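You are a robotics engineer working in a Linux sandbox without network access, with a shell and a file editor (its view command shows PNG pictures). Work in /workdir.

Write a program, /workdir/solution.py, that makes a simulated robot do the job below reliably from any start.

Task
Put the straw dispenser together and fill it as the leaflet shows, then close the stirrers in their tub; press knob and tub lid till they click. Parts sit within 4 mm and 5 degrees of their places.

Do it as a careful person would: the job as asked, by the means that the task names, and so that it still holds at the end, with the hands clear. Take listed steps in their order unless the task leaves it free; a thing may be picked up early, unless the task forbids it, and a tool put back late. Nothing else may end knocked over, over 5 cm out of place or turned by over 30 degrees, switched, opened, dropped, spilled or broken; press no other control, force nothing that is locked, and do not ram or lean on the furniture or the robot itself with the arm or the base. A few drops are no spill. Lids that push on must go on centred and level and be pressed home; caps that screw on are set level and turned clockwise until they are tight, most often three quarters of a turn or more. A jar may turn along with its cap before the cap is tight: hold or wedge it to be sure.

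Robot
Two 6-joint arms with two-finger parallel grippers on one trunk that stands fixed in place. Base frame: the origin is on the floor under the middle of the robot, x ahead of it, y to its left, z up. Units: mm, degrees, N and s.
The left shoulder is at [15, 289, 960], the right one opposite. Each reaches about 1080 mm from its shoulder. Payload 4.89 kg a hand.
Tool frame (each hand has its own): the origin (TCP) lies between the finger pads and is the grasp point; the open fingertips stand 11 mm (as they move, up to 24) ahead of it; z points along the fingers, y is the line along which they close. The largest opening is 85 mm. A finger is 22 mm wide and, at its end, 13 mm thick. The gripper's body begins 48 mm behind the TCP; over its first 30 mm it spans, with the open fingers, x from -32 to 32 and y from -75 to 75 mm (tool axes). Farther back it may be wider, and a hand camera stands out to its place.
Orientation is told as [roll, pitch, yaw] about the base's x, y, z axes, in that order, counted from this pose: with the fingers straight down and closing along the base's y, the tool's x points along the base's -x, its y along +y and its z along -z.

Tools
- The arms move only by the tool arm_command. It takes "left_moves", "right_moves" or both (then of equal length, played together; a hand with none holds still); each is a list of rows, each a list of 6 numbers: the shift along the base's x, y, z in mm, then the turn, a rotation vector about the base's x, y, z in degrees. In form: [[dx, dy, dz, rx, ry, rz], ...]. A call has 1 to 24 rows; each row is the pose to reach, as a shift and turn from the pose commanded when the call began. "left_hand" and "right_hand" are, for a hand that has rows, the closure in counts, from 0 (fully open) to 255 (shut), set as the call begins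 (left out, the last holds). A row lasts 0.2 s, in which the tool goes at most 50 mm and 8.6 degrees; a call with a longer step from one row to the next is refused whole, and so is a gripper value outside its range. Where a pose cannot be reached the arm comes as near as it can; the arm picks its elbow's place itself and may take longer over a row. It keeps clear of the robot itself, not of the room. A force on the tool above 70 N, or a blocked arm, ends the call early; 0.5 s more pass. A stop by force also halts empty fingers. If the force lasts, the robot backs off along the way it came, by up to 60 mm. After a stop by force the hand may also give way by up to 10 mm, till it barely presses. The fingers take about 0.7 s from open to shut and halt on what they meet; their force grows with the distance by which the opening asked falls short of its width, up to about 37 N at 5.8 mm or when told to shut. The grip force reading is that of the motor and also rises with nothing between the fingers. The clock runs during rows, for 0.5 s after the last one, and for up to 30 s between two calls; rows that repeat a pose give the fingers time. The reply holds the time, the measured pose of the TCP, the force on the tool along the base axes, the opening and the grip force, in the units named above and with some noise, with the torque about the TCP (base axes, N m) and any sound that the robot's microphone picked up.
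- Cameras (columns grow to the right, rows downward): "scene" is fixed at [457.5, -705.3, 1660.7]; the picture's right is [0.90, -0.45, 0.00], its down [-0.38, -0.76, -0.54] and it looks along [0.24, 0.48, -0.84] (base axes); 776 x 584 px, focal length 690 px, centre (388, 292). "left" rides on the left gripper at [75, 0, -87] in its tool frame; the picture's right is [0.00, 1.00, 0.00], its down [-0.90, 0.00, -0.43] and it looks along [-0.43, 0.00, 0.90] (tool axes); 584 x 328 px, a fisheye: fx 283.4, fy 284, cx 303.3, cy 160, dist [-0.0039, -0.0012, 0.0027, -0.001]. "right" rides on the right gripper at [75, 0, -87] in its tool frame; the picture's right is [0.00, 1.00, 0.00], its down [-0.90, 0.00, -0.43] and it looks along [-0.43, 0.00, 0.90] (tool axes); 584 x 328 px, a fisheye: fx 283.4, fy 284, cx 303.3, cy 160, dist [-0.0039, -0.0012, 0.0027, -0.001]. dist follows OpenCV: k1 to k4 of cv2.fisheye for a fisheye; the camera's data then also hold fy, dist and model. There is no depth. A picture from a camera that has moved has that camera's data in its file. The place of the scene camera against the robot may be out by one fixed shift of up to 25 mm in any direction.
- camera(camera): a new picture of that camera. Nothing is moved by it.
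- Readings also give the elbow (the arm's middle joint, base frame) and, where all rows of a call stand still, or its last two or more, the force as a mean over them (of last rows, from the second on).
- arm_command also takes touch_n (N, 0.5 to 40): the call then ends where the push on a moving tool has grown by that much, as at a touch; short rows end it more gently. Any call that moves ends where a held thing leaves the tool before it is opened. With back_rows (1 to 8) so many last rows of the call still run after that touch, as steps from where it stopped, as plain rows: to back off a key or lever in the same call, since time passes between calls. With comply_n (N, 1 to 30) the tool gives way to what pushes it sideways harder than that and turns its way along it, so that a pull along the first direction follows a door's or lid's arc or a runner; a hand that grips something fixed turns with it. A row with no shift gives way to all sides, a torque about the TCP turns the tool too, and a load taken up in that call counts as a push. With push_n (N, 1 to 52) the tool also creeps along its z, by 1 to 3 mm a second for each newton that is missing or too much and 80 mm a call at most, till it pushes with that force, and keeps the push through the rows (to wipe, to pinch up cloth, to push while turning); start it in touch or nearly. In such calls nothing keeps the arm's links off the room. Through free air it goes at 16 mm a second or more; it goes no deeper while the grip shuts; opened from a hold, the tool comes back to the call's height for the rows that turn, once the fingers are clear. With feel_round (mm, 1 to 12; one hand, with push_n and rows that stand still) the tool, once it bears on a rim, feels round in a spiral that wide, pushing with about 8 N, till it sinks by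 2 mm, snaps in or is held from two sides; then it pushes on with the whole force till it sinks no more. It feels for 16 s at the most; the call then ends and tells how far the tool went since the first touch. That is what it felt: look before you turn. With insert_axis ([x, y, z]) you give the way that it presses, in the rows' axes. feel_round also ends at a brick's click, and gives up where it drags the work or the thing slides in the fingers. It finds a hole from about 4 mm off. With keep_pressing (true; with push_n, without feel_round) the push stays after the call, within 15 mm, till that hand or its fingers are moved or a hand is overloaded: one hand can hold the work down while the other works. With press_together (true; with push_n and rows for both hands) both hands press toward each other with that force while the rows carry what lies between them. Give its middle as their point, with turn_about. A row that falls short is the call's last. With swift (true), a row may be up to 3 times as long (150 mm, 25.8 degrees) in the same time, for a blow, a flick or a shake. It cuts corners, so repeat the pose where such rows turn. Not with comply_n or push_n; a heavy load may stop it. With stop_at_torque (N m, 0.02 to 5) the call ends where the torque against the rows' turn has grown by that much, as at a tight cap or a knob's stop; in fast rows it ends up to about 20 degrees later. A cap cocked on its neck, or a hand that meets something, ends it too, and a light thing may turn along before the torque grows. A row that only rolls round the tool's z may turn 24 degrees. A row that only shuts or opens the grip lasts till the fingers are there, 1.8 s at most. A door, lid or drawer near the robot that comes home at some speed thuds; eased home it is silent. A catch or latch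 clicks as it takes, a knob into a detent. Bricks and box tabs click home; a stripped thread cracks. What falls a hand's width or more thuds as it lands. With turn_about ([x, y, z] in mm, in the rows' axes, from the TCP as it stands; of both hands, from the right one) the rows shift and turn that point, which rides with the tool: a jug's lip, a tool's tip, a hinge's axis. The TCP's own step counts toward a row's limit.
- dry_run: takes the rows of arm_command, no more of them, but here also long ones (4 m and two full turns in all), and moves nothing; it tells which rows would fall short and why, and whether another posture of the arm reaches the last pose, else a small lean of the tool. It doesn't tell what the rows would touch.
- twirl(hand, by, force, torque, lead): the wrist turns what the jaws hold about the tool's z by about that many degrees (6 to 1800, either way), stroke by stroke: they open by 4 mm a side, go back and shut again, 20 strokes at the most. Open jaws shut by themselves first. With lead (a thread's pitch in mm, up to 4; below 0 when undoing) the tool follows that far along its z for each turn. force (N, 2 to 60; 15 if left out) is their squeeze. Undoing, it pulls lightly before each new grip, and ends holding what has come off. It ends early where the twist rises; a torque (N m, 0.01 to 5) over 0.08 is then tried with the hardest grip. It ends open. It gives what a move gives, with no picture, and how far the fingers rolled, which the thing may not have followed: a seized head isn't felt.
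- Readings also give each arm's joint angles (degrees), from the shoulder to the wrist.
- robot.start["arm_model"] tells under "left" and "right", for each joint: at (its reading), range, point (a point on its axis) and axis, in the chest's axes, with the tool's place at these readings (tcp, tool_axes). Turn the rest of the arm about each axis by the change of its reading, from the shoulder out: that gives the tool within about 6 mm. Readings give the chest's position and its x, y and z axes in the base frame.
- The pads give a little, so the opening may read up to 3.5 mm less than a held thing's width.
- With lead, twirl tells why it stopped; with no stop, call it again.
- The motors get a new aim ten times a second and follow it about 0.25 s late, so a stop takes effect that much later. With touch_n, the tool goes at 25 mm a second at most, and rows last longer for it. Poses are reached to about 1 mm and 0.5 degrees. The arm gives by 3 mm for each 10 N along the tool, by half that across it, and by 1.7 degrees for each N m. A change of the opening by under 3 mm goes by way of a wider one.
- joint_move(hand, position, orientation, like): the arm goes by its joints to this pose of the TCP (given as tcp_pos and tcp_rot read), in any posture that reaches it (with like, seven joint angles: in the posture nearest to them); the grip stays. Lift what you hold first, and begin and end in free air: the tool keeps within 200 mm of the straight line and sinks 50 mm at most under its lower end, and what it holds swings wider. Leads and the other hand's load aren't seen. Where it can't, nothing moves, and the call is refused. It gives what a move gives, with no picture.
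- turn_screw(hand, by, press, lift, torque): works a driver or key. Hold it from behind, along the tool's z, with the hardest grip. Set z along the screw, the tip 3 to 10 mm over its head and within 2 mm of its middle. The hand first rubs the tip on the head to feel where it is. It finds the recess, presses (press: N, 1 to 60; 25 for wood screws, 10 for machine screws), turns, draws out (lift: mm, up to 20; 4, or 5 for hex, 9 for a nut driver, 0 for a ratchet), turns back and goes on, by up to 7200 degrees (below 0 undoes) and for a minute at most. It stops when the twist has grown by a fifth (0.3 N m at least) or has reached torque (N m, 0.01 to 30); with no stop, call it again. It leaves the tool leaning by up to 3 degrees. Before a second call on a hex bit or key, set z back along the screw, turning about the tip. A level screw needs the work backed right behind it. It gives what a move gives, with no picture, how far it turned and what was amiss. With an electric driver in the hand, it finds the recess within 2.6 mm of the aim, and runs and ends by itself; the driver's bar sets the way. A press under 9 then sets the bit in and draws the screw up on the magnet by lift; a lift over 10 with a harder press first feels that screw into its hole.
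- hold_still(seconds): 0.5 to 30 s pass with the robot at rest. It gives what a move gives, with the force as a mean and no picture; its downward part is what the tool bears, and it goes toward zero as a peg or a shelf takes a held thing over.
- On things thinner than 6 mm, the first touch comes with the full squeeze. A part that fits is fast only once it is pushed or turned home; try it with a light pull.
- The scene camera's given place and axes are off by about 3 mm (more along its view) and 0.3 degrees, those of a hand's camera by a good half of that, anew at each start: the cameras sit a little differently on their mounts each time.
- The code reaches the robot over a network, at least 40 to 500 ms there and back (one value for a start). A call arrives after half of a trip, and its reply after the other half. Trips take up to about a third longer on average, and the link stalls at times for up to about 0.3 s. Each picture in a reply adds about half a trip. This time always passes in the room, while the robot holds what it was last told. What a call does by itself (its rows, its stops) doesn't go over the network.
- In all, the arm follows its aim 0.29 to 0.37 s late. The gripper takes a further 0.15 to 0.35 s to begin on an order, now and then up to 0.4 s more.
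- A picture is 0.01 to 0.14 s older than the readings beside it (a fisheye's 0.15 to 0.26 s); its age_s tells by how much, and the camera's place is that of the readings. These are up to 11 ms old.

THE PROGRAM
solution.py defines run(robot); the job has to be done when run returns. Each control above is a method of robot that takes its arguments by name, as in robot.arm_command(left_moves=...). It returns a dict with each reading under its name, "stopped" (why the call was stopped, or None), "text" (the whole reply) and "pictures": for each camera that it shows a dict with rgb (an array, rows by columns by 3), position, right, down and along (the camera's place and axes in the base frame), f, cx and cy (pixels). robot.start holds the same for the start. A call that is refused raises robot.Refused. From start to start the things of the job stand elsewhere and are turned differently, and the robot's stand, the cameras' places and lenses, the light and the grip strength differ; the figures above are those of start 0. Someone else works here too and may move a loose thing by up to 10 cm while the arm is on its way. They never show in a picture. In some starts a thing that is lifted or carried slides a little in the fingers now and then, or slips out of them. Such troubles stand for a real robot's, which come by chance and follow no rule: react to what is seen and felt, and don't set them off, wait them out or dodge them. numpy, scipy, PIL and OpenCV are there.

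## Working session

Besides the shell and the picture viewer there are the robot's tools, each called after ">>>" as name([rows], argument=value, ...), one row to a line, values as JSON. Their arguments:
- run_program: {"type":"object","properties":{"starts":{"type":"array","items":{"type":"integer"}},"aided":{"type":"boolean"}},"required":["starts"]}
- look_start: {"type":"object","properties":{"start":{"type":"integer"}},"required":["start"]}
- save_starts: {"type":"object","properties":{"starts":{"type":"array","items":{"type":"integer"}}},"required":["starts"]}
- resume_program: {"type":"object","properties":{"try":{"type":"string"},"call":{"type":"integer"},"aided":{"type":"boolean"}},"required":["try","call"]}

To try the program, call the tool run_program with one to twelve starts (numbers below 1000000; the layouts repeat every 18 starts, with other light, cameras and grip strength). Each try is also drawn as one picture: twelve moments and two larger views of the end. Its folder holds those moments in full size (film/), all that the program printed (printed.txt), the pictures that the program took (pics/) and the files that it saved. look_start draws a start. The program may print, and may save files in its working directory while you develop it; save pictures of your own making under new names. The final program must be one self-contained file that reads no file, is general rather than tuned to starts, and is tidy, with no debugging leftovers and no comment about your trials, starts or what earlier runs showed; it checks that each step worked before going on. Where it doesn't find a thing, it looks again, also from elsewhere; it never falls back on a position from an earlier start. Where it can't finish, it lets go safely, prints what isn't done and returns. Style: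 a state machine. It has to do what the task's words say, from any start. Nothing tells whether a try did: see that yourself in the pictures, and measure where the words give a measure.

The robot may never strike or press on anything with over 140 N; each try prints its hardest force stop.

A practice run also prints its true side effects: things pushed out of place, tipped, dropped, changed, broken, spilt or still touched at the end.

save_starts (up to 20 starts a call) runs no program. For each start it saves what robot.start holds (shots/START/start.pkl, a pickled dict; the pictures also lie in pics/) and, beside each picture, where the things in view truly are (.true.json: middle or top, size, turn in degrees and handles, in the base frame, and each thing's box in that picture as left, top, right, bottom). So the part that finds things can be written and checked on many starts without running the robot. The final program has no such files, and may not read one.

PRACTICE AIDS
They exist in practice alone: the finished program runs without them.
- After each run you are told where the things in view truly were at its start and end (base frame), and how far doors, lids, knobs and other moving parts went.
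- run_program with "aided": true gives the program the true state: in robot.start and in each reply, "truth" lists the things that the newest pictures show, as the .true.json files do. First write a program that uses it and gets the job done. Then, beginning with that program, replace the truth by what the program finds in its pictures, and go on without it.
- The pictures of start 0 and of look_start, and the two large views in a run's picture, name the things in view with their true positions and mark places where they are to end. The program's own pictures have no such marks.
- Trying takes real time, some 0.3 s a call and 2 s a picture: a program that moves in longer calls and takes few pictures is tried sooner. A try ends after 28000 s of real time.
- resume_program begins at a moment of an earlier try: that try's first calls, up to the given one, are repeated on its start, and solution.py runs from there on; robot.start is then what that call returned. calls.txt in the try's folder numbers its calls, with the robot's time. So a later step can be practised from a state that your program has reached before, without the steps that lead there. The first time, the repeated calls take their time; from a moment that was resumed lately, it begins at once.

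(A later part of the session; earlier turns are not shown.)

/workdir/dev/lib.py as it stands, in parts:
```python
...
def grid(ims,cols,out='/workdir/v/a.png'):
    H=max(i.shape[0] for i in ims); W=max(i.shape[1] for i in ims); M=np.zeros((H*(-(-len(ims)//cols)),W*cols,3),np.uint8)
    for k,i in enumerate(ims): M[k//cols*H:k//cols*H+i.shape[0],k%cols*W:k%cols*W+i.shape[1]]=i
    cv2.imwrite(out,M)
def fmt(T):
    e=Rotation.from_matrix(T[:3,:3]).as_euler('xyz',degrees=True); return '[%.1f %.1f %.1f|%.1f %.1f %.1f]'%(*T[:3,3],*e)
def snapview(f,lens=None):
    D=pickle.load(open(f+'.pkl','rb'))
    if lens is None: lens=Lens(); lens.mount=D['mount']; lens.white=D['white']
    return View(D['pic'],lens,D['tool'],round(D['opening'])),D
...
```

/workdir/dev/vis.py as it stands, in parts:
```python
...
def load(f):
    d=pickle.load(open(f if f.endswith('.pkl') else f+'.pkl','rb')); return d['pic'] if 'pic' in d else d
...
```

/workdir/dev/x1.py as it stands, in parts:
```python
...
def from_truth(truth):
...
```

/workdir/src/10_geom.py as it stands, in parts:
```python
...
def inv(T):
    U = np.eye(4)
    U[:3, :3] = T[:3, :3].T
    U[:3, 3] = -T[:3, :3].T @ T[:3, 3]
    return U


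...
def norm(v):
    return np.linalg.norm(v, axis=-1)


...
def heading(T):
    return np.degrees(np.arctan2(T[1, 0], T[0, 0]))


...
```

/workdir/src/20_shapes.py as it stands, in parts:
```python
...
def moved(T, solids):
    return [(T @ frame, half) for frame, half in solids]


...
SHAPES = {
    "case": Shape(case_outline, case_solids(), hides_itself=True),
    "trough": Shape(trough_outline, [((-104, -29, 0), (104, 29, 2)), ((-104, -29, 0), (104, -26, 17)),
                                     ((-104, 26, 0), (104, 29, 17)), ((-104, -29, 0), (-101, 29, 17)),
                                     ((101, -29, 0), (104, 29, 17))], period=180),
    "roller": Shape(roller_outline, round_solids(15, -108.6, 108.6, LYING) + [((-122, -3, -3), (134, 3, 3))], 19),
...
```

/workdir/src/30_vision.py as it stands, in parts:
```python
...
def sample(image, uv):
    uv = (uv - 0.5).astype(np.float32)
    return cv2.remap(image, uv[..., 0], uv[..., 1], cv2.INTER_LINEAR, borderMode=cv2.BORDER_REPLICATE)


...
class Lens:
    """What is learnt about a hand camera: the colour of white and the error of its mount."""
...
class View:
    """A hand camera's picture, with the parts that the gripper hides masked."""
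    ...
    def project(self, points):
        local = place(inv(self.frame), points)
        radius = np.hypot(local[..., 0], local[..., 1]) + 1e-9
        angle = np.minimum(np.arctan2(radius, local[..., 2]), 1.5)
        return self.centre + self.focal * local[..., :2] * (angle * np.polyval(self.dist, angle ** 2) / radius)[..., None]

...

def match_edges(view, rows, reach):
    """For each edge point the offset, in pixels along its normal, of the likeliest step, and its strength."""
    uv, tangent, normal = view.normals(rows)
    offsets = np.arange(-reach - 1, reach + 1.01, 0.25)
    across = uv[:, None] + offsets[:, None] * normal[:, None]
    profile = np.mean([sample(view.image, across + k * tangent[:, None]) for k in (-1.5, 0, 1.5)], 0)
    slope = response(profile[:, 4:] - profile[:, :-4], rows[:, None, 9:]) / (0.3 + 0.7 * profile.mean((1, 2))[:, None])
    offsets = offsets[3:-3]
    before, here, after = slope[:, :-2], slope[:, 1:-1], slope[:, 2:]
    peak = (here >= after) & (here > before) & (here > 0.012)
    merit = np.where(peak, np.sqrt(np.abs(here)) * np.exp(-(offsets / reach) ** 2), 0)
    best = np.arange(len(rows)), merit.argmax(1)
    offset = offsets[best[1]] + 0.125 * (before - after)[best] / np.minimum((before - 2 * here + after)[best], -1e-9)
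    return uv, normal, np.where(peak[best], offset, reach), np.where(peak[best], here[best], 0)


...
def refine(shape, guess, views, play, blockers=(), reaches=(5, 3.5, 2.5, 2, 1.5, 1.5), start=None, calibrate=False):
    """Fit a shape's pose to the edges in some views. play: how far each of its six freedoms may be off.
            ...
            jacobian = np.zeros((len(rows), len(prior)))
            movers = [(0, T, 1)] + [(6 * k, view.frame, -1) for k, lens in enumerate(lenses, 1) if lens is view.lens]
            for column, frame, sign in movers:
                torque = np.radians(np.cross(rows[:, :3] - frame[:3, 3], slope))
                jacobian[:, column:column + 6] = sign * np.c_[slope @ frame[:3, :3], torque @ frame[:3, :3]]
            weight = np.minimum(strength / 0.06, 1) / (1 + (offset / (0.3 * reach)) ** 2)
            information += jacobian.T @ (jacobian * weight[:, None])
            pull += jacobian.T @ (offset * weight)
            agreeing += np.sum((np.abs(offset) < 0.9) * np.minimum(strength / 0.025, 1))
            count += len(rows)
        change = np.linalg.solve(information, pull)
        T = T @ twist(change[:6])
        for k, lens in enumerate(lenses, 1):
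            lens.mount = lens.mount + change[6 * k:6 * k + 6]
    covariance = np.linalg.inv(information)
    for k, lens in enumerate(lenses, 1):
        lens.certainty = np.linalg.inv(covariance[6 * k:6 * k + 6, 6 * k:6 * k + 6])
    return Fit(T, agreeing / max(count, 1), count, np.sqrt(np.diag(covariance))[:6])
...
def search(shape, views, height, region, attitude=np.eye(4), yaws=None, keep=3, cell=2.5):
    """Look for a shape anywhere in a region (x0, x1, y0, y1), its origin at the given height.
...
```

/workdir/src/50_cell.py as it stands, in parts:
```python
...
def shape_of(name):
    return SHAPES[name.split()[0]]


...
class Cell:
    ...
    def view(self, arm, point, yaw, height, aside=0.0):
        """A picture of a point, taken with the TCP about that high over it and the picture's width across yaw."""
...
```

View /workdir/v/a.png

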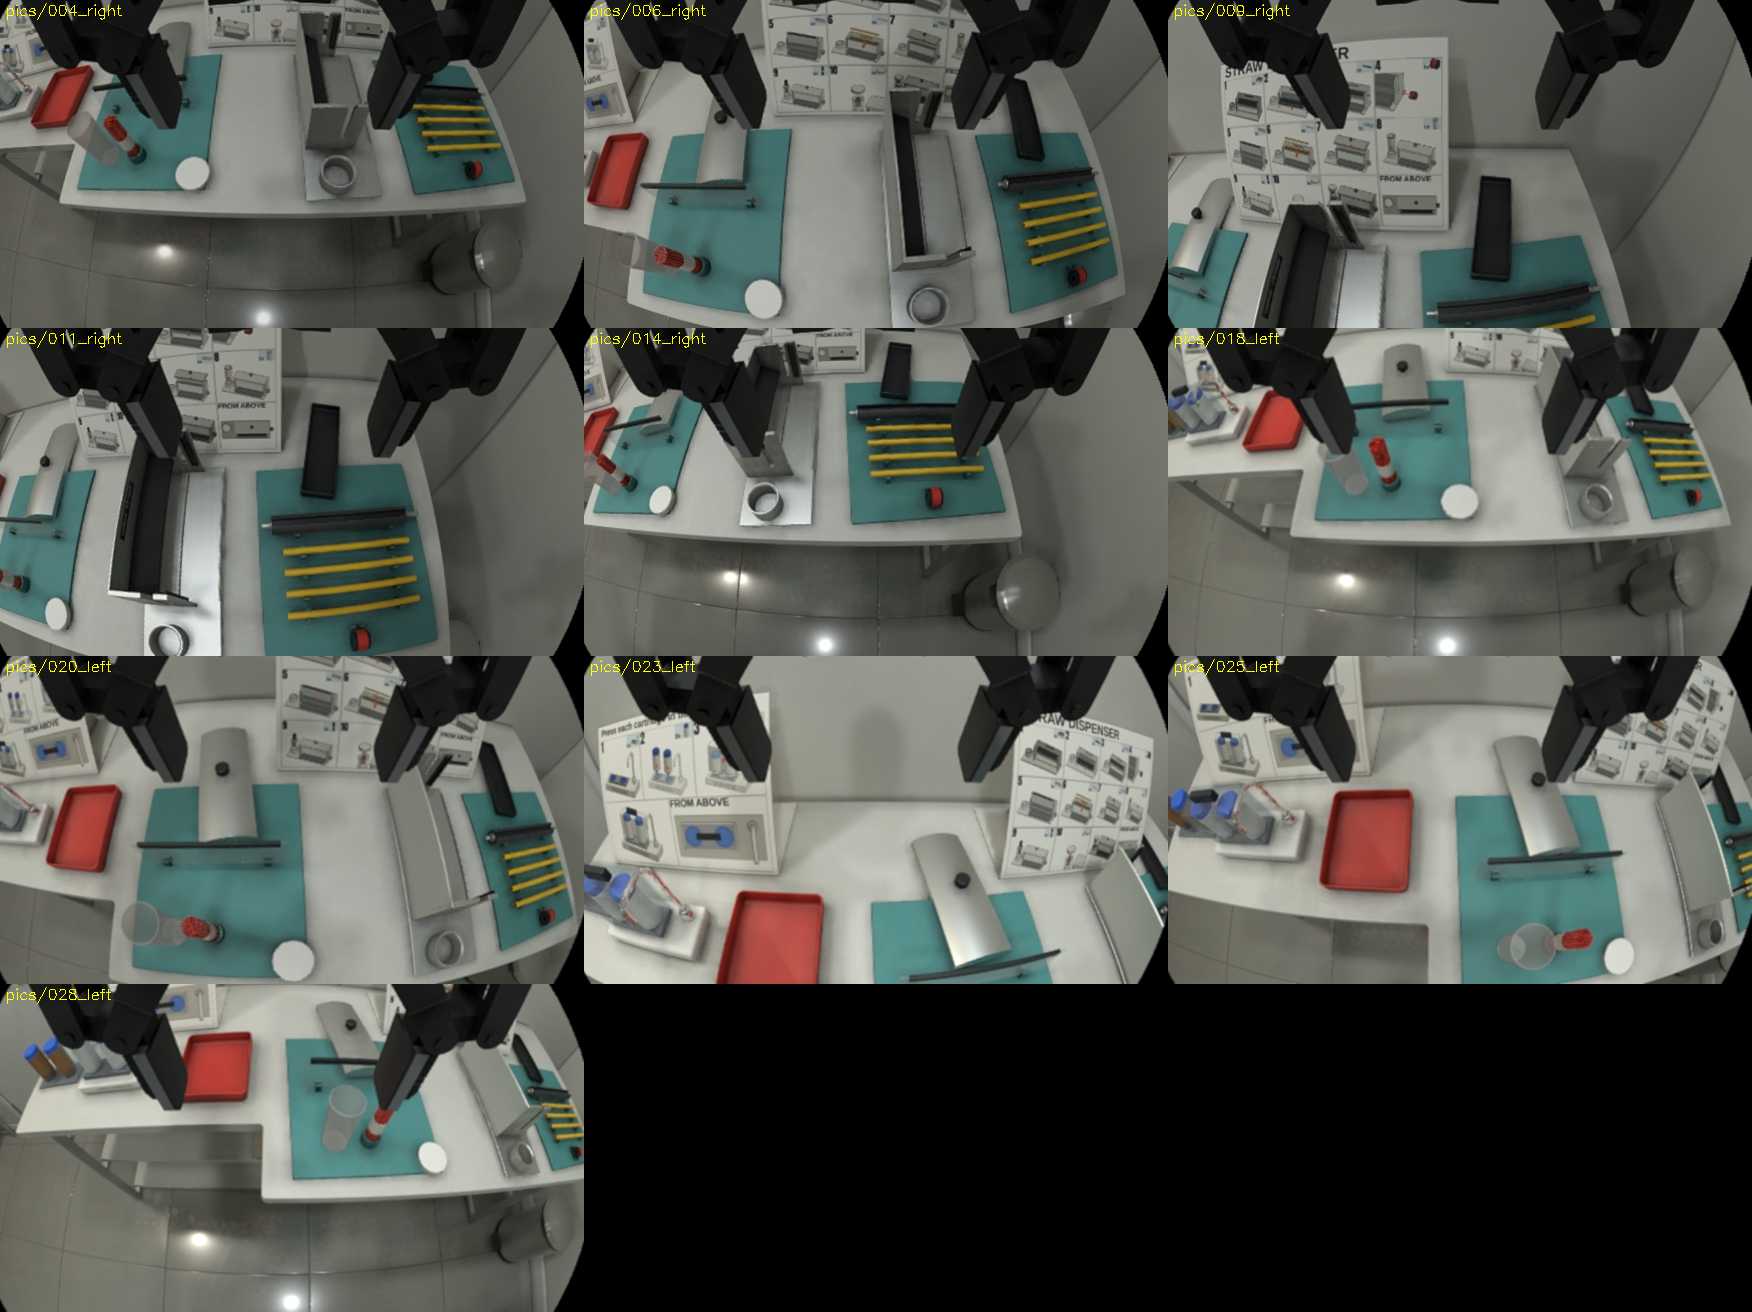

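```bash
cd /workdir; cat > dev/sv.py <<'E'
exec(open('/workdir/dev/lib.py').read())
_x=open('/workdir/dev/x1.py').read(); exec(_x[_x.index('NAMES='):_x.index('KNOWN=')])
import time
def survey(s):
    D=pickle.load(open(glob.glob(f'/workdir/runs/01[45]_start{s}/survey.pkl')[0],'rb'))
    L={'left':Lens(),'right':Lens()}; V=[View(d['pic'],L[d['side']],d['tool'],85) for d in D]
    tr={}
    for d in D:
        for t in d['truth']: tr[(t['name'],round(t['centre'][0]/8) if 'jumbo' in t['name'] else 0)]=t
    return V,from_truth(list(tr.values())),tr
def err(name,T,P):
    sh=shape_of(name); best=None
    for n,U in P.items():
        if n.split()[0]!=name.split()[0]: continue
        d=T[:3,3]-U[:3,3]; a=heading(T)-heading(U); p=sh.period or 1e-9; a=(a+p/2)%p-p/2
        if best is None or norm(d)<norm(best[:3]): best=np.r_[d,a]
    return best
E
cat > dev/t1.py <<'E'
exec(open('/workdir/dev/sv.py').read())
for s in map(int,sys.argv[1:]):
    V,P,tr=survey(s); t=time.time()
    B=search(SHAPES['board'],V,740,(450,1000,-650,550),keep=3,cell=5)
    o=[]
    for sc,T in B:
        f=refine(SHAPES['board'],T,V,[6,6,.1,.01,.01,3]); o.append('%.2f/%.2f %s'%(sc,f.share,err('board',f.pose,P).round(0)))
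    print(s,'board',o,round(time.time()-t,1)); t=time.time()
    B=search(SHAPES['case'],V,740,(450,1000,-400,250),keep=2,cell=4); o=[]
    for sc,T in B:
        f=refine(SHAPES['case'],T,V,[6,6,.1,.01,.01,3]); o.append('%.2f/%.2f %s'%(sc,f.share,err('case',f.pose,P).round(0)))
    print(s,'case',o,round(time.time()-t,1)); t=time.time()
    B=search(SHAPES['leaflet'],V,740,(750,1150,-400,250),yaws=np.arange(-12,12.1,1),keep=2,cell=4); o=[]
    for sc,T in B:
        f=refine(SHAPES['leaflet'],T,V,[6,6,.1,.01,.01,3]); o.append('%.2f/%.2f %s'%(sc,f.share,err('leaflet',f.pose,P).round(0) if 'leaflet' in P else fmt(f.pose)))
    print(s,'leaflet',o,round(time.time()-t,1)); t=time.time()
E
export OMP_NUM_THREADS=1; (python3 dev/t1.py 18 19 20 21 22 23 24 25 26 > /tmp/a.txt &  python3 dev/t1.py 27 28 29 30 31 32 33 34 35 > /tmp/b.txt; wait); cat /tmp/a.txt /tmp/b.txt | sort -k2,2 -s
```

```text
18 board ['0.69/0.69 [-3.  3. -0.  0.]', '0.60/0.70 [-1.  0.  0.  0.]', '0.38/0.42 [-153.   -8.   -0.    0.]'] 2.0
19 board ['0.62/0.77 [ 0.  1. -0.  0.]', '0.48/0.64 [ 2.  2.  0. -0.]', '0.37/0.44 [-148.    5.   -0.    0.]'] 1.4
20 board ['0.71/0.79 [ 0.  1. -0. -0.]', '0.59/0.62 [ 3. -3.  0. -1.]', '0.39/0.39 [153.  -0.  -0.  -1.]'] 1.3
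21 board ['0.73/0.70 [-1. -0. -0. -0.]', '0.59/0.75 [ 1.  1.  0. -0.]', '0.37/0.43 [-152.    0.   -0.   -0.]'] 1.3
22 board ['0.67/0.72 [-2. -2. -0. -0.]', '0.50/0.53 [-3.  1. -0.  0.]', '0.31/0.36 [-158.    1.   -0.   -0.]'] 1.6
23 board ['0.69/0.82 [-0. -1.  0. -0.]', '0.55/0.35 [-14.  -2.   0.   0.]', '0.35/0.41 [-152.    7.    0.   -0.]'] 1.6
24 board ['0.64/0.76 [-1. -0. -0.  0.]', '0.60/0.78 [-3.  0.  0.  0.]', '0.33/0.46 [-150.   -3.   -0.    0.]'] 1.5
25 board ['0.67/0.84 [ 1. -1. -0. -0.]', '0.60/0.72 [-1. -0. -0.  0.]', '0.36/0.48 [-151.   -8.    0.   -0.]'] 1.5
26 board ['0.68/0.68 [-2.  2.  0. -0.]', '0.59/0.79 [-2.  1.  0. -0.]', '0.34/0.30 [153.  -1.   0.   0.]'] 1.6
27 board ['0.67/0.84 [-1.  2. -0.  0.]', '0.63/0.67 [-1. -1. -0.  0.]', '0.37/0.46 [-182.    2.   -0.    0.]'] 1.8
28 board ['0.67/0.60 [ 2. -0.  0.  0.]', '0.51/0.57 [ 2. -2.  0. -0.]', '0.36/0.32 [-180.   -4.    0.    0.]'] 1.5
29 board ['0.67/0.73 [-2.  0. -0. -0.]', '0.62/0.81 [ 0. -0.  0. -0.]', '0.36/0.35 [150.   5.  -0.  -0.]'] 1.0
30 board ['0.68/0.80 [-0. -0.  0.  0.]', '0.58/0.83 [1. 3. 0. 0.]', '0.36/0.44 [-153.    1.   -0.    1.]'] 1.3
31 board ['0.73/0.71 [ 1. -1.  0.  0.]', '0.56/0.73 [-0.  0. -0. -0.]', '0.34/0.41 [-156.   -1.    0.    0.]'] 1.5
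32 board ['0.70/0.71 [-1. -0.  0.  0.]', '0.62/0.67 [-1. -0.  0.  0.]', '0.34/0.43 [-153.   -3.    0.    0.]'] 1.5
33 board ['0.66/0.81 [-2.  1.  0. -0.]', '0.64/0.75 [-1.  1.  0. -0.]', '0.31/0.35 [152.   1.  -0.   0.]'] 1.4
34 board ['0.71/0.67 [ 1. -1.  0.  0.]', '0.63/0.79 [1. 2. 0. 0.]', '0.38/0.34 [-181.   -1.    0.   -0.]'] 1.3
35 board ['0.70/0.78 [-0.  2. -0. -0.]', '0.53/0.61 [-28.   3.   0.   0.]', '0.36/0.41 [-149.   13.   -0.   -0.]'] 1.3
18 case ['0.58/0.64 [-3.  2.  0. -0.]', '0.36/0.21 [-307. -156.    0.   86.]'] 6.1
19 case ['0.55/0.65 [0. 2. 0. 0.]', '0.39/0.25 [-131. -338.   -0.   50.]'] 5.3
20 case ['0.52/0.64 [ 0. -2.  0.  0.]', '0.40/0.25 [ -36. -349.   -0.  120.]'] 4.7
21 case ['0.54/0.59 [ 1. -0. -0.  0.]', '0.38/0.28 [  21. -281.    0.  -70.]'] 4.7
22 case ['0.54/0.53 [-0. -3. -0.  1.]', '0.35/0.18 [ -61. -305.   -0.  -96.]'] 5.5
23 case ['0.47/0.67 [ 0. -1.  0.  1.]', '0.46/0.20 [-100. -259.   -0. -105.]'] 6.1
24 case ['0.51/0.54 [-1.  1. -0.  0.]', '0.35/0.21 [-272. -295.   -0.    1.]'] 5.2
25 case ['0.60/0.64 [-0. -0.  0.  0.]', '0.36/0.27 [ 24. 363.   0. 119.]'] 5.8
26 case ['0.64/0.73 [-3.  1. -0. -0.]', '0.44/0.24 [ -16. -300.    0.  103.]'] 5.9
27 case ['0.55/0.64 [-0.  2. -0. -0.]', '0.39/0.26 [-130. -287.    0.    1.]'] 6.7
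28 case ['0.55/0.54 [ 2.  1.  0. -0.]', '0.36/0.29 [ -54. -267.   -0. -175.]'] 5.3
29 case ['0.56/0.46 [ 1. -3. -0. -1.]', '0.42/0.26 [-153. -306.    0.   58.]'] 3.8
30 case ['0.51/0.56 [ 0.  3.  0. -0.]', '0.40/0.20 [-180. -268.    0. -172.]'] 4.8
31 case ['0.64/0.66 [ 1.  1. -0.  0.]', '0.45/0.25 [-108. -266.    0.  144.]'] 5.6
32 case ['0.54/0.64 [ 0. -1.  0.  0.]', '0.44/0.25 [  16. -329.   -0.  -65.]'] 5.7
33 case ['0.53/0.71 [-1.  1.  0.  0.]', '0.43/0.23 [-185. -265.   -0.  172.]'] 5.3
34 case ['0.51/0.67 [ 2.  2.  0. -0.]', '0.39/0.27 [  22. -279.   -0.  -91.]'] 5.5
35 case ['0.50/0.69 [-1.  2.  0. -1.]', '0.40/0.25 [ -54. -302.   -0.  -94.]'] 5.7
18 leaflet ['0.41/0.60 [ 7. -1.  0.  1.]', '0.32/0.56 [133.   3.  -0.  -2.]'] 4.9
19 leaflet ['0.40/0.61 [1018.5 -0.7 740.0|0.0 0.0 -0.7]', '0.30/0.21 [756.3 -242.8 740.0|0.0 -0.0 -5.9]'] 4.2
20 leaflet ['0.48/0.70 [1012.9 -70.6 740.0|0.0 0.0 -0.3]', '0.27/0.26 [752.8 -298.1 740.0|-0.0 -0.0 -3.6]'] 4.3
21 leaflet ['0.46/0.61 [ 0. -1. -0. -0.]', '0.28/0.37 [ -17. -209.   -0.   -5.]'] 5.0
22 leaflet ['0.55/0.56 [ 3. -3. -0.  1.]', '0.26/0.40 [ -20. -206.    0.   -2.]'] 5.1
23 leaflet ['0.46/0.75 [ 3.  0.  0. -0.]', '0.24/0.46 [211. 362.  -0.  -1.]'] 5.1
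24 leaflet ['0.51/0.79 [3. 0. 0. 0.]', '0.24/0.61 [138. -29.   0.   1.]'] 4.5
25 leaflet ['0.41/0.53 [ 8. -2. -0.  2.]', '0.27/0.31 [135.   3.   0.  -5.]'] 5.1
26 leaflet ['0.42/0.61 [ 0.  1.  0. -0.]', '0.24/0.25 [ -92. -217.   -0.   -7.]'] 5.1
27 leaflet ['0.46/0.52 [-9.  0. -0. -0.]', '0.29/0.28 [-209. -248.   -0.   -9.]'] 5.2
28 leaflet ['0.48/0.69 [ 3.  0.  0. -1.]', '0.29/0.26 [-194. -235.   -0.    2.]'] 4.5
29 leaflet ['0.51/0.61 [4. 0. 0. 0.]', '0.24/0.44 [ 214. -342.   -0.   -2.]'] 3.8
30 leaflet ['0.44/0.67 [ 5.  2. -0. -0.]', '0.22/0.31 [-132. -141.    0.    2.]'] 5.0
31 leaflet ['0.51/0.80 [2. 0. 0. 0.]', '0.24/0.38 [ -22. -305.   -0.   -4.]'] 4.9
32 leaflet ['0.49/0.69 [-1.  1.  0.  0.]', '0.24/0.42 [125. -19.  -0.  -1.]'] 4.8
33 leaflet ['0.53/0.75 [ 1.  1.  0. -0.]', '0.27/0.33 [-20. 309.   0.   1.]'] 4.7
34 leaflet ['0.42/0.72 [ 6.  2.  0. -0.]', '0.24/0.24 [-176. -251.   -0.    2.]'] 5.2
35 leaflet ['0.46/0.81 [ 2.  2.  0. -0.]', '0.24/0.55 [135.  29.  -0.  -1.]'] 4.8
```

```bash
cd /workdir; python3 - <<'E'
import re
p='src/30_vision.py'; s=open(p).read()
s=s.replace('''def match_edges(view''','''def tinted(pixels, colour):
    """Which pixels have the colour that is expected on the inner side of their edge."""
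    return (np.sum((pixels - 0.4) * colour, -1) > 0.06) | np.all(colour == 0, -1)


def match_edges(view''')
s=s.replace('''            agreeing += np.sum((np.abs(offset) < 0.9) * np.minimum(strength / 0.025, 1))
''','''            inside = sample(view.image, (uv + (offset[:, None] + 2) * normal)[None])[0]
            agreeing += np.sum((np.abs(offset) < 0.7 * reach) * np.minimum(strength / 0.025, 1) * tinted(inside, rows[:, 9:]))
''')
open(p,'w').write(s)
E
cat > dev/t2.py <<'E'
exec(open('/workdir/dev/sv.py').read())
H={'trough':745,'roller':767,'knob':764.5,'straw':767,'window':749,'cover':746,'tub':748,'bundle':749,'lid':746}
PL={"trough":(4,4,3,4,4,3),"cover":(4,4,3,4,4,5),"lid":(4,4,3,8,8,0),'tub':(4,4,2,1,1,0),'bundle':(4,4,2,1,1,0),'knob':(4,4,1,1,1,10)}
names=sys.argv[1].split(',')
for s in map(int,sys.argv[2:]):
    V,P,tr=survey(s)
    for name in names:
        t=time.time(); sh=SHAPES[name]
        b=P['board 1' if name in('trough','roller','knob','straw') else 'board 2'][:3,3]
        reg=(b[0]-230,b[0]+290,b[1]-220,b[1]+220); o=[]
        for sc,T in search(sh,V,H[name],reg,keep=6 if name=='straw' else 3,cell=2.5):
            play=PL.get(name,(4,4,1.5,1,1,3))
            f=refine(sh,T,V,play,moved(P['case'],SHAPES['case'].solids),reaches=(6,4,3,2.5,2,2)); o.append('%.2f/%.2f/%d %s'%(sc,f.share,f.count,err(name,f.pose,P).round(0).astype(int)))
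        print(s,name,' | '.join(o),round(time.time()-t,1),flush=True)
E
export OMP_NUM_THREADS=1; N=trough,roller,knob,window,cover,tub,bundle,lid; (python3 dev/t2.py $N 18 19 20 21 22 23 24 25 26 > /tmp/a.txt &  python3 dev/t2.py $N 27 28 29 30 31 32 33 34 35 > /tmp/b.txt; wait); cat /tmp/a.txt /tmp/b.txt | sort -k2,2 -s | tr -s ' ' | cut -d'|' -f1,2
```

```text
18 bundle 0.76/0.90/379 [-2 0 1 0] | 0.33/0.89/383 [-2 -1 1 0] 
19 bundle 0.75/0.96/290 [0 2 1 0] | 0.41/0.31/309 [-9 0 2 0] 
20 bundle 0.74/0.77/284 [-1 -4 1 0] | 0.44/0.34/284 [-8 -3 2 0] 
21 bundle 0.77/0.89/293 [0 1 0 0] | 0.37/0.03/278 [-57 11 1 0] 
22 bundle 0.72/0.79/189 [-2 2 -1 0] | 0.37/0.29/173 [-3 5 -2 0] 
23 bundle 0.67/0.83/346 [-2 -1 -2 0] | 0.31/0.02/206 [-56 23 3 0] 
24 bundle 0.82/0.95/293 [-4 -1 -1 0] | 0.35/0.03/265 [-61 -6 0 0] 
25 bundle 0.74/0.64/372 [0 0 0 0] | 0.39/0.67/374 [-1 -2 -1 0] 
26 bundle 0.75/0.90/216 [-2 1 1 0] | 0.57/0.42/211 [-11 -3 0 0] 
27 bundle 0.79/0.95/283 [-1 -1 -2 0] | 0.41/0.02/252 [-68 -18 3 0] 
28 bundle 0.80/0.93/290 [ 0 -1 2 0] | 0.37/0.03/263 [-58 -9 0 0] 
29 bundle 0.73/0.94/142 [-1 -1 1 0] | 0.43/0.29/142 [-12 5 -1 0] 
30 bundle 0.77/0.94/266 [0 3 0 0] | 0.41/0.94/266 [0 3 0 0] 
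31 bundle 0.72/0.96/170 [ 0 0 -1 0] | 0.37/0.23/142 [-17 5 2 0] 
32 bundle 0.71/0.93/266 [-2 0 0 0] | 0.42/0.94/266 [-2 0 0 0] 
33 bundle 0.74/0.94/162 [-2 0 0 0] | 0.38/0.24/142 [-15 5 1 0] 
34 bundle 0.82/0.95/304 [-1 2 2 0] | 0.33/0.02/261 [-60 -1 0 0] 
35 bundle 0.80/0.96/312 [-3 2 0 0] | 0.32/0.03/268 [-75 8 4 0] 
18 cover 0.69/0.81/1531 [-2 -1 0 1] | 0.36/0.43/1474 [-141 90 -7 -7] 
19 cover 0.76/0.84/1134 [1 2 2 0] | 0.37/0.28/1303 [-65 1 -5 -14] 
20 cover 0.78/0.89/1298 [ 0 -4 2 0] | 0.35/0.38/1570 [ 10 -115 0 -2] 
21 cover 0.72/0.86/1261 [ 1 1 -1 -1] | 0.37/0.30/1101 [-369 -9 4 -69] 
22 cover 0.76/0.85/1439 [-3 2 -3 0] | 0.39/0.37/648 [-323 4 2 -38] 
23 cover 0.79/0.92/1416 [-2 -2 0 0] | 0.44/0.39/1413 [-93 -26 0 1] 
24 cover 0.70/0.86/1206 [-4 1 -1 0] | 0.36/0.39/1460 [-158 -87 -4 10] 
25 cover 0.80/0.91/1670 [ 2 0 -3 0] | 0.35/0.33/1492 [-52 2 -3 -4] 
26 cover 0.74/0.79/1273 [-3 0 0 1] | 0.41/0.35/727 [-292 -27 -3 61] 
27 cover 0.69/0.86/1127 [-3 -1 0 0] | 0.38/0.38/1390 [-153 -147 -1 -7] 
28 cover 0.77/0.94/1199 [ 0 -2 3 0] | 0.43/0.33/1318 [-74 -20 -8 7] 
29 cover 0.83/0.85/1269 [ 1 0 -1 0] | 0.41/0.54/667 [-218 -25 -2 0] 
30 cover 0.78/0.91/1320 [3 3 0 0] | 0.42/0.30/996 [-222 11 -5 -3] 
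31 cover 0.80/0.88/1333 [1 0 0 0] | 0.46/0.48/666 [-223 24 -5 9] 
32 cover 0.72/0.89/1208 [-1 1 -2 -1] | 0.39/0.37/769 [-328 -49 -4 90] 
33 cover 0.80/0.91/1287 [0 1 0 0] | 0.44/0.41/1318 [-53 1 -2 -1] 
34 cover 0.76/0.89/1248 [-2 2 2 0] | 0.34/0.44/1234 [-291 -59 -3 43] 
35 cover 0.79/0.91/1261 [-4 2 1 0] | 0.42/0.41/1389 [-94 7 5 -1] 
18 knob 0.49/0.71/492 [ -3 3 -1 -179] | 0.42/0.34/567 [ 37 87 -2 -91] 
19 knob 0.50/0.69/664 [ 1 1 -1 -179] | 0.36/0.26/576 [ 45 -86 -3 -92] 
20 knob 0.57/0.74/597 [ 0 1 0 -179] | 0.39/0.31/597 [45 84 -3 97] 
21 knob 0.55/0.70/582 [ -1 0 -2 -179] | 0.36/0.31/536 [ 43 -84 -2 -99] 
22 knob 0.52/0.70/296 [ -1 -3 -2 -179] | 0.41/0.36/282 [45 80 0 91] 
23 knob 0.52/0.75/360 [ 0 0 0 -179] | 0.37/0.29/532 [49 82 -2 90] 
24 knob 0.50/0.72/575 [ 0 -1 -2 179] | 0.38/0.28/571 [ 46 -85 -4 -98] 
25 knob 0.45/0.75/412 [ 1 -1 -1 -180] | 0.36/0.33/570 [ 43 83 -1 -90] 
26 knob 0.50/0.73/336 [ -2 2 -1 179] | 0.33/0.34/530 [45 85 -3 94] 
27 knob 0.50/0.77/689 [ 0 2 -2 -180] | 0.39/0.30/618 [ 45 -82 -2 -93] 
28 knob 0.52/0.74/650 [ 2 -1 1 -180] | 0.40/0.30/571 [ 49 -85 -2 -99] 
29 knob 0.55/0.69/292 [ -1 1 -2 180] | 0.40/0.30/273 [41 86 1 87] 
30 knob 0.49/0.75/423 [ 0 0 -2 180] | 0.38/0.33/654 [ 47 83 -2 -91] 
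31 knob 0.58/0.66/289 [ 1 -1 -1 -179] | 0.42/0.34/278 [46 84 0 93] 
32 knob 0.49/0.76/457 [ 0 1 0 -180] | 0.38/0.28/668 [ 44 85 -3 -89] 
33 knob 0.55/0.76/289 [ -2 1 -1 -180] | 0.42/0.31/283 [44 85 0 91] 
34 knob 0.49/0.70/625 [ 0 0 1 -179] | 0.40/0.34/657 [46 82 -2 92] 
35 knob 0.55/0.75/602 [ 0 1 -2 179] | 0.38/0.31/634 [ 50 80 -1 -88] 
18 lid 0.75/1.00/477 [-2 1 2 0] | 0.40/0.43/491 [204 121 -2 0] 
19 lid 0.78/1.00/409 [ 1 2 -1 0] | 0.47/0.53/356 [217 45 2 0] 
20 lid 0.72/0.91/427 [ 3 -3 1 0] | 0.50/0.56/346 [250 139 3 0] 
21 lid 0.80/0.95/322 [2 1 0 0] | 0.38/0.46/384 [264 -33 3 0] 
22 lid 0.72/1.00/205 [ 0 0 -4 0] | 0.41/0.55/366 [291 104 0 0] 
23 lid 0.69/0.95/244 [0 0 1 0] | 0.43/0.55/489 [328 81 3 0] 
24 lid 0.74/0.98/402 [-1 1 -1 0] | 0.39/0.48/246 [-44 241 -7 0] 
25 lid 0.74/0.97/264 [ 1 0 -2 0] | 0.48/0.54/423 [248 120 0 0] 
26 lid 0.80/1.00/183 [-2 1 -1 0] | 0.38/0.40/366 [221 101 -2 0] 
27 lid 0.80/0.98/300 [ 0 -1 -2 0] | 0.39/0.42/199 [-26 144 -7 0] 
28 lid 0.74/1.00/262 [ 4 -2 1 0] | 0.46/0.68/395 [ 314 -141 4 0] 
29 lid 0.82/1.00/218 [0 0 0 0] | 0.46/0.56/354 [170 198 -1 0] 
30 lid 0.82/1.00/334 [ 0 3 -1 0] | 0.48/0.57/426 [205 -26 2 0] 
31 lid 0.83/1.00/219 [ 0 1 -1 0] | 0.47/0.61/379 [202 174 0 0] 
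32 lid 0.74/1.00/215 [ 1 -1 1 0] | 0.35/0.39/184 [-14 176 -5 0] 
33 lid 0.76/1.00/183 [0 1 0 0] | 0.47/0.51/438 [259 -1 3 0] 
34 lid 0.82/1.00/405 [1 2 1 0] | 0.43/0.50/416 [154 87 -1 0] 
35 lid 0.80/1.00/402 [-2 2 -1 0] | 0.45/0.61/454 [288 30 -2 0] 
18 roller 0.48/0.62/987 [ -6 1 1 178] | 0.45/0.41/926 [-24 -9 2 180] 
19 roller 0.49/0.35/1099 [-20 23 -2 0] | 0.47/0.64/1057 [ 0 0 -1 0] 
20 roller 0.51/0.43/1021 [-20 5 0 -1] | 0.49/0.71/943 [-5 -1 3 2] 
21 roller 0.51/0.69/1022 [ 0 -1 -2 0] | 0.46/0.44/975 [-22 12 -2 0] 
22 roller 0.44/0.79/895 [-1 -3 -4 0] | 0.39/0.21/363 [-275 176 1 -179] 
23 roller 0.48/0.78/845 [ 0 -1 0 0] | 0.43/0.38/847 [ -24 5 5 -180] 
24 roller 0.53/0.80/976 [-2 -1 -1 1] | 0.46/0.35/982 [ -23 -25 2 -180] 
25 roller 0.46/0.76/907 [ 2 -2 -3 0] | 0.41/0.31/848 [-23 18 3 0] 
26 roller 0.50/0.75/979 [-2 -1 -3 0] | 0.43/0.49/994 [-25 3 3 0] 
27 roller 0.53/0.84/978 [ 1 3 -2 0] | 0.53/0.50/947 [-23 3 3 180] 
28 roller 0.49/0.70/963 [ 1 -1 0 0] | 0.49/0.38/935 [-21 3 3 1] 
29 roller 0.46/0.66/942 [-2 0 -3 0] | 0.44/0.18/586 [ -16 -170 -13 87] 
30 roller 0.49/0.79/900 [0 0 0 1] | 0.44/0.49/921 [-24 3 7 0] 
31 roller 0.47/0.73/942 [ 1 -1 -2 0] | 0.47/0.16/535 [ -64 -180 -12 89] 
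32 roller 0.47/0.74/964 [-1 1 1 0] | 0.40/0.44/960 [-24 5 4 0] 
33 roller 0.50/0.77/955 [-2 -1 -1 0] | 0.46/0.13/544 [ -64 -177 -12 88] 
34 roller 0.49/0.67/1077 [-2 0 0 1] | 0.46/0.41/1045 [-22 -1 4 0] 
35 roller 0.52/0.71/1105 [ 1 1 -3 0] | 0.51/0.37/1067 [-23 6 6 0] 
18 trough 0.78/0.92/528 [-4 3 2 -1] | 0.58/0.19/525 [-217 -41 -2 -78] 
19 trough 0.70/0.96/619 [-1 0 0 0] | 0.58/0.44/684 [-130 14 1 11] 
20 trough 0.74/0.89/509 [-1 1 2 0] | 0.65/0.14/634 [-252 -25 2 81] 
21 trough 0.63/0.14/601 [-173 -15 -5 0] | 0.60/0.10/591 [-140 -10 -5 0] 
22 trough 0.66/0.96/571 [ 1 -4 -4 0] | 0.63/0.29/342 [-253 67 14 69] 
23 trough 0.77/0.87/596 [-1 1 1 0] | 0.55/0.40/557 [-173 -33 -2 -83] 
24 trough 0.67/0.99/587 [-2 0 -1 0] | 0.60/0.39/602 [-134 51 1 27] 
25 trough 0.62/1.00/520 [ 2 -2 -3 0] | 0.57/0.43/585 [-147 49 -2 47] 
26 trough 0.74/0.97/681 [-2 2 -4 1] | 0.61/0.42/646 [-149 58 -3 -19] 
27 trough 0.68/0.16/617 [-220 -12 -6 51] | 0.65/0.49/627 [-164 -8 4 50] 
28 trough 0.73/0.96/573 [0 0 1 0] | 0.58/0.34/614 [-159 29 1 -48] 
29 trough 0.67/0.96/628 [-1 1 -1 -1] | 0.56/0.43/551 [-169 34 0 60] 
30 trough 0.65/0.89/660 [1 0 0 0] | 0.59/0.20/630 [-249 -51 2 -86] 
31 trough 0.60/0.29/392 [-173 -8 -2 0] | 0.57/0.88/571 [ 1 -1 1 0] 
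32 trough 0.56/0.15/648 [-143 -67 -2 5] | 0.53/0.17/648 [-177 -71 3 5] 
33 trough 0.72/0.93/602 [-1 1 0 0] | 0.61/0.38/382 [-279 15 20 73] 
34 trough 0.68/0.74/665 [ 1 0 -1 1] | 0.58/0.11/621 [-242 -52 0 -75] 
35 trough 0.73/0.90/586 [ 2 1 -4 1] | 0.56/0.14/611 [-207 7 -3 64] 
18 tub 0.64/0.93/947 [ 0 -1 2 0] | 0.34/0.26/1127 [ -27 -172 4 0] 
19 tub 0.51/0.94/781 [2 3 2 0] | 0.35/0.41/638 [-46 11 -2 0] 
20 tub 0.64/0.88/929 [ 1 -3 2 0] | 0.34/0.46/908 [67 90 1 0] 
21 tub 0.71/0.91/870 [2 1 2 0] | 0.35/0.44/604 [-132 -29 2 0] 
22 tub 0.63/0.84/348 [-3 1 0 0] | 0.34/0.29/327 [ 6 87 2 0] 
23 tub 0.56/0.83/678 [ 1 -1 -2 0] | 0.28/0.47/946 [227 -9 3 0] 
24 tub 0.58/0.90/612 [-1 1 0 0] | 0.33/0.40/879 [ 33 -125 1 0] 
25 tub 0.55/0.87/601 [-2 1 0 0] | 0.35/0.37/404 [-39 43 -2 0] 
26 tub 0.60/0.93/461 [-2 1 2 0] | 0.41/0.34/451 [ -89 -179 0 0] 
27 tub 0.78/0.93/889 [0 0 1 0] | 0.37/0.36/754 [-86 47 1 0] 
28 tub 0.52/0.93/762 [ 3 -1 2 0] | 0.38/0.41/628 [-52 4 2 0] 
29 tub 0.59/0.93/332 [1 0 0 0] | 0.36/0.33/488 [ 11 -165 -3 0] 
30 tub 0.48/0.97/702 [1 3 1 0] | 0.37/0.44/520 [-135 -157 4 0] 
31 tub 0.55/0.89/443 [ 0 1 -1 0] | 0.37/0.36/487 [ -46 -154 0 0] 
32 tub 0.52/0.94/689 [-1 1 0 0] | 0.30/0.44/852 [ 39 -34 0 0] 
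33 tub 0.55/0.94/357 [-1 2 0 0] | 0.29/0.51/1075 [ 358 -269 0 0] 
34 tub 0.46/0.94/626 [0 3 2 0] | 0.41/0.30/882 [ 45 -204 6 0] 
35 tub 0.55/0.97/863 [-2 2 1 0] | 0.32/0.46/912 [ -28 -102 -3 0] 
18 window 0.59/0.65/974 [ 1 -1 1 0] | 0.36/0.00/498 [-207 34 -1 1] 
19 window 0.65/0.53/768 [-2 6 5 2] | 0.38/0.23/854 [ 7 -87 4 -3] 
20 window 0.68/0.62/830 [ 1 -4 -1 -1] | 0.45/0.00/556 [268 -19 1 -5] 
21 window 0.69/0.69/887 [ 2 0 -1 -1] | 0.44/0.00/496 [270 17 1 -3] 
22 window 0.40/0.01/609 [ 5 172 -1 -90] | 0.37/0.45/864 [ 0 1 -1 0] 
23 window 0.57/0.63/774 [ 1 -1 -2 0] | 0.39/0.03/768 [-11 173 0 89] 
24 window 0.63/0.60/859 [-1 0 -2 0] | 0.41/0.00/320 [266 87 0 0] 
25 window 0.50/0.59/797 [0 1 0 0] | 0.43/0.12/753 [ 0 130 5 90] 
26 window 0.44/0.60/745 [-2 1 0 0] | 0.43/0.22/513 [ 24 148 -2 87] 
27 window 0.50/0.59/825 [ 0 1 -1 0] | 0.43/0.00/358 [275 8 0 -4] 
28 window 0.59/0.56/847 [ 2 -2 1 -1] | 0.53/0.01/740 [66 9 1 -7] 
29 window 0.52/0.50/665 [0 0 1 0] | 0.52/0.09/566 [ 48 162 0 87] 
30 window 0.53/0.66/752 [2 3 1 0] | 0.41/0.01/793 [ 22 -37 -1 -1] 
31 window 0.49/0.23/563 [ 28 162 -1 -90] | 0.38/0.67/805 [ 1 1 -2 0] 
32 window 0.43/0.52/754 [-1 1 0 0] | 0.42/0.01/712 [103 10 7 89] 
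33 window 0.51/0.21/560 [ 29 163 -2 -90] | 0.44/0.72/798 [0 0 0 0] 
34 window 0.63/0.66/815 [1 2 2 0] | 0.44/0.00/447 [-206 -4 0 1] 
35 window 0.59/0.64/880 [0 3 0 0] | 0.49/0.00/782 [65 33 1 -5] 
```

```bash
cd /workdir; ls runs/01[023]_start15/*.pkl | head -60; ls runs/004_start4 runs/005_start4 | tr '\n' ' '; python3 - <<'E'
exec(open('/workdir/dev/sv.py').read())
V,P,tr=survey(18)
K=P['knob']; ims=[]
for v in V:
    uv=v.project(K[:3,3]).astype(int)
    if 20<uv[0]<560 and 20<uv[1]<308:
        im=v.image[uv[1]-24:uv[1]+24,uv[0]-24:uv[0]+24,::-1][::-1,::-1]; ims.append(cv2.resize((np.clip(im,0,1)**.6*255).astype(np.uint8),None,fx=7,fy=7,interpolation=cv2.INTER_CUBIC))
for f in sorted(glob.glob('runs/01[0-3]_start15/knob_[ph]*.pkl'))[:4]:
    v,D=snapview(f[:-4]); K=D['poses'].get('knob',None)
    if K is None: K=D['tool']@inv(D['grasp'])
    uv=v.project(K[:3,3]).astype(int); im=v.image[uv[1]-56:uv[1]+56,uv[0]-56:uv[0]+56,::-1][::-1,::-1]; ims.append(cv2.resize((np.clip(im,0,1)**.6*255).astype(np.uint8),None,fx=3,fy=3,interpolation=cv2.INTER_CUBIC))
grid(ims,5)
E
```

```text
runs/010_start15/knob_held.pkl
runs/010_start15/knob_pre.pkl
runs/010_start15/rolle_done.pkl
runs/010_start15/rolle_entry.pkl
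runs/010_start15/rolle_held.pkl
runs/010_start15/rolle_pre.pkl
runs/010_start15/rolle_seat.pkl
runs/010_start15/state_111.pkl
runs/010_start15/state_14.pkl
runs/010_start15/state_55.pkl
runs/010_start15/state_94.pkl
runs/010_start15/troug_done.pkl
runs/010_start15/troug_entry.pkl
runs/010_start15/troug_held.pkl
runs/010_start15/troug_pre.pkl
runs/010_start15/troug_seat.pkl
runs/012_start15/knob_entry.pkl
runs/012_start15/knob_held.pkl
runs/012_start15/knob_pre.pkl
runs/012_start15/knob_pushed.pkl
runs/012_start15/knob_touch.pkl
runs/012_start15/rolle_done.pkl
runs/012_start15/rolle_entry.pkl
runs/012_start15/rolle_held.pkl
runs/012_start15/rolle_pre.pkl
runs/012_start15/state_144.pkl
runs/012_start15/state_97.pkl
runs/013_start15/bundl_done.pkl
runs/013_start15/bundl_entry.pkl
runs/013_start15/bundl_held.pkl
runs/013_start15/bundl_pre.pkl
runs/013_start15/bundl_seat.pkl
runs/013_start15/cover_done.pkl
runs/013_start15/cover_entry.pkl
runs/013_start15/cover_held.pkl
runs/013_start15/cover_pre.pkl
runs/013_start15/cover_seat.pkl
runs/013_start15/knob_done.pkl
runs/013_start15/lid_done.pkl
runs/013_start15/lid_entry.pkl
runs/013_start15/lid_held.pkl
runs/013_start15/lid_pre.pkl
runs/013_start15/state_158.pkl
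runs/013_start15/state_201.pkl
runs/013_start15/state_240.pkl
runs/013_start15/state_278.pkl
runs/013_start15/state_308.pkl
runs/013_start15/state_347.pkl
runs/013_start15/state_348.pkl
runs/013_start15/state_376.pkl
runs/013_start15/state_401.pkl
runs/013_start15/state_435.pkl
runs/013_start15/state_461.pkl
runs/013_start15/straw_done.pkl
runs/013_start15/straw_entry.pkl
runs/013_start15/straw_held.pkl
runs/013_start15/straw_pre.pkl
runs/013_start15/straw_seat.pkl
runs/013_start15/tub_done.pkl
runs/013_start15/tub_entry.pkl
runs/004_start4: calls.txt film film.png front.pkl front.png frontk.pkl frontk.png frontr.pkl frontr.png ink.pkl ink.png inr.pkl inr.png outk.pkl outk.png pics printed.txt solution.py top.pkl top.png top2.pkl top2.png topk.pkl topk.png topr.pkl topr.png  runs/005_start4: calls.txt cend.pkl cend.png ctop.pkl ctop.png film film.png kL.pkl kL.png kR.pkl kR.png ktop.pkl ktop.png lid.pkl lid.png pics printed.txt rL.pkl rL.png rR.pkl rR.png rtop.pkl rtop.png rtopL.pkl rtopL.png rtopR.pkl rtopR.png solution.py tside.pkl tside.png ttop.pkl ttop.png tubtop.pkl tubtop.png wend.pkl wend.png wside.pkl wside.png wtop.pkl wtop.png 
```

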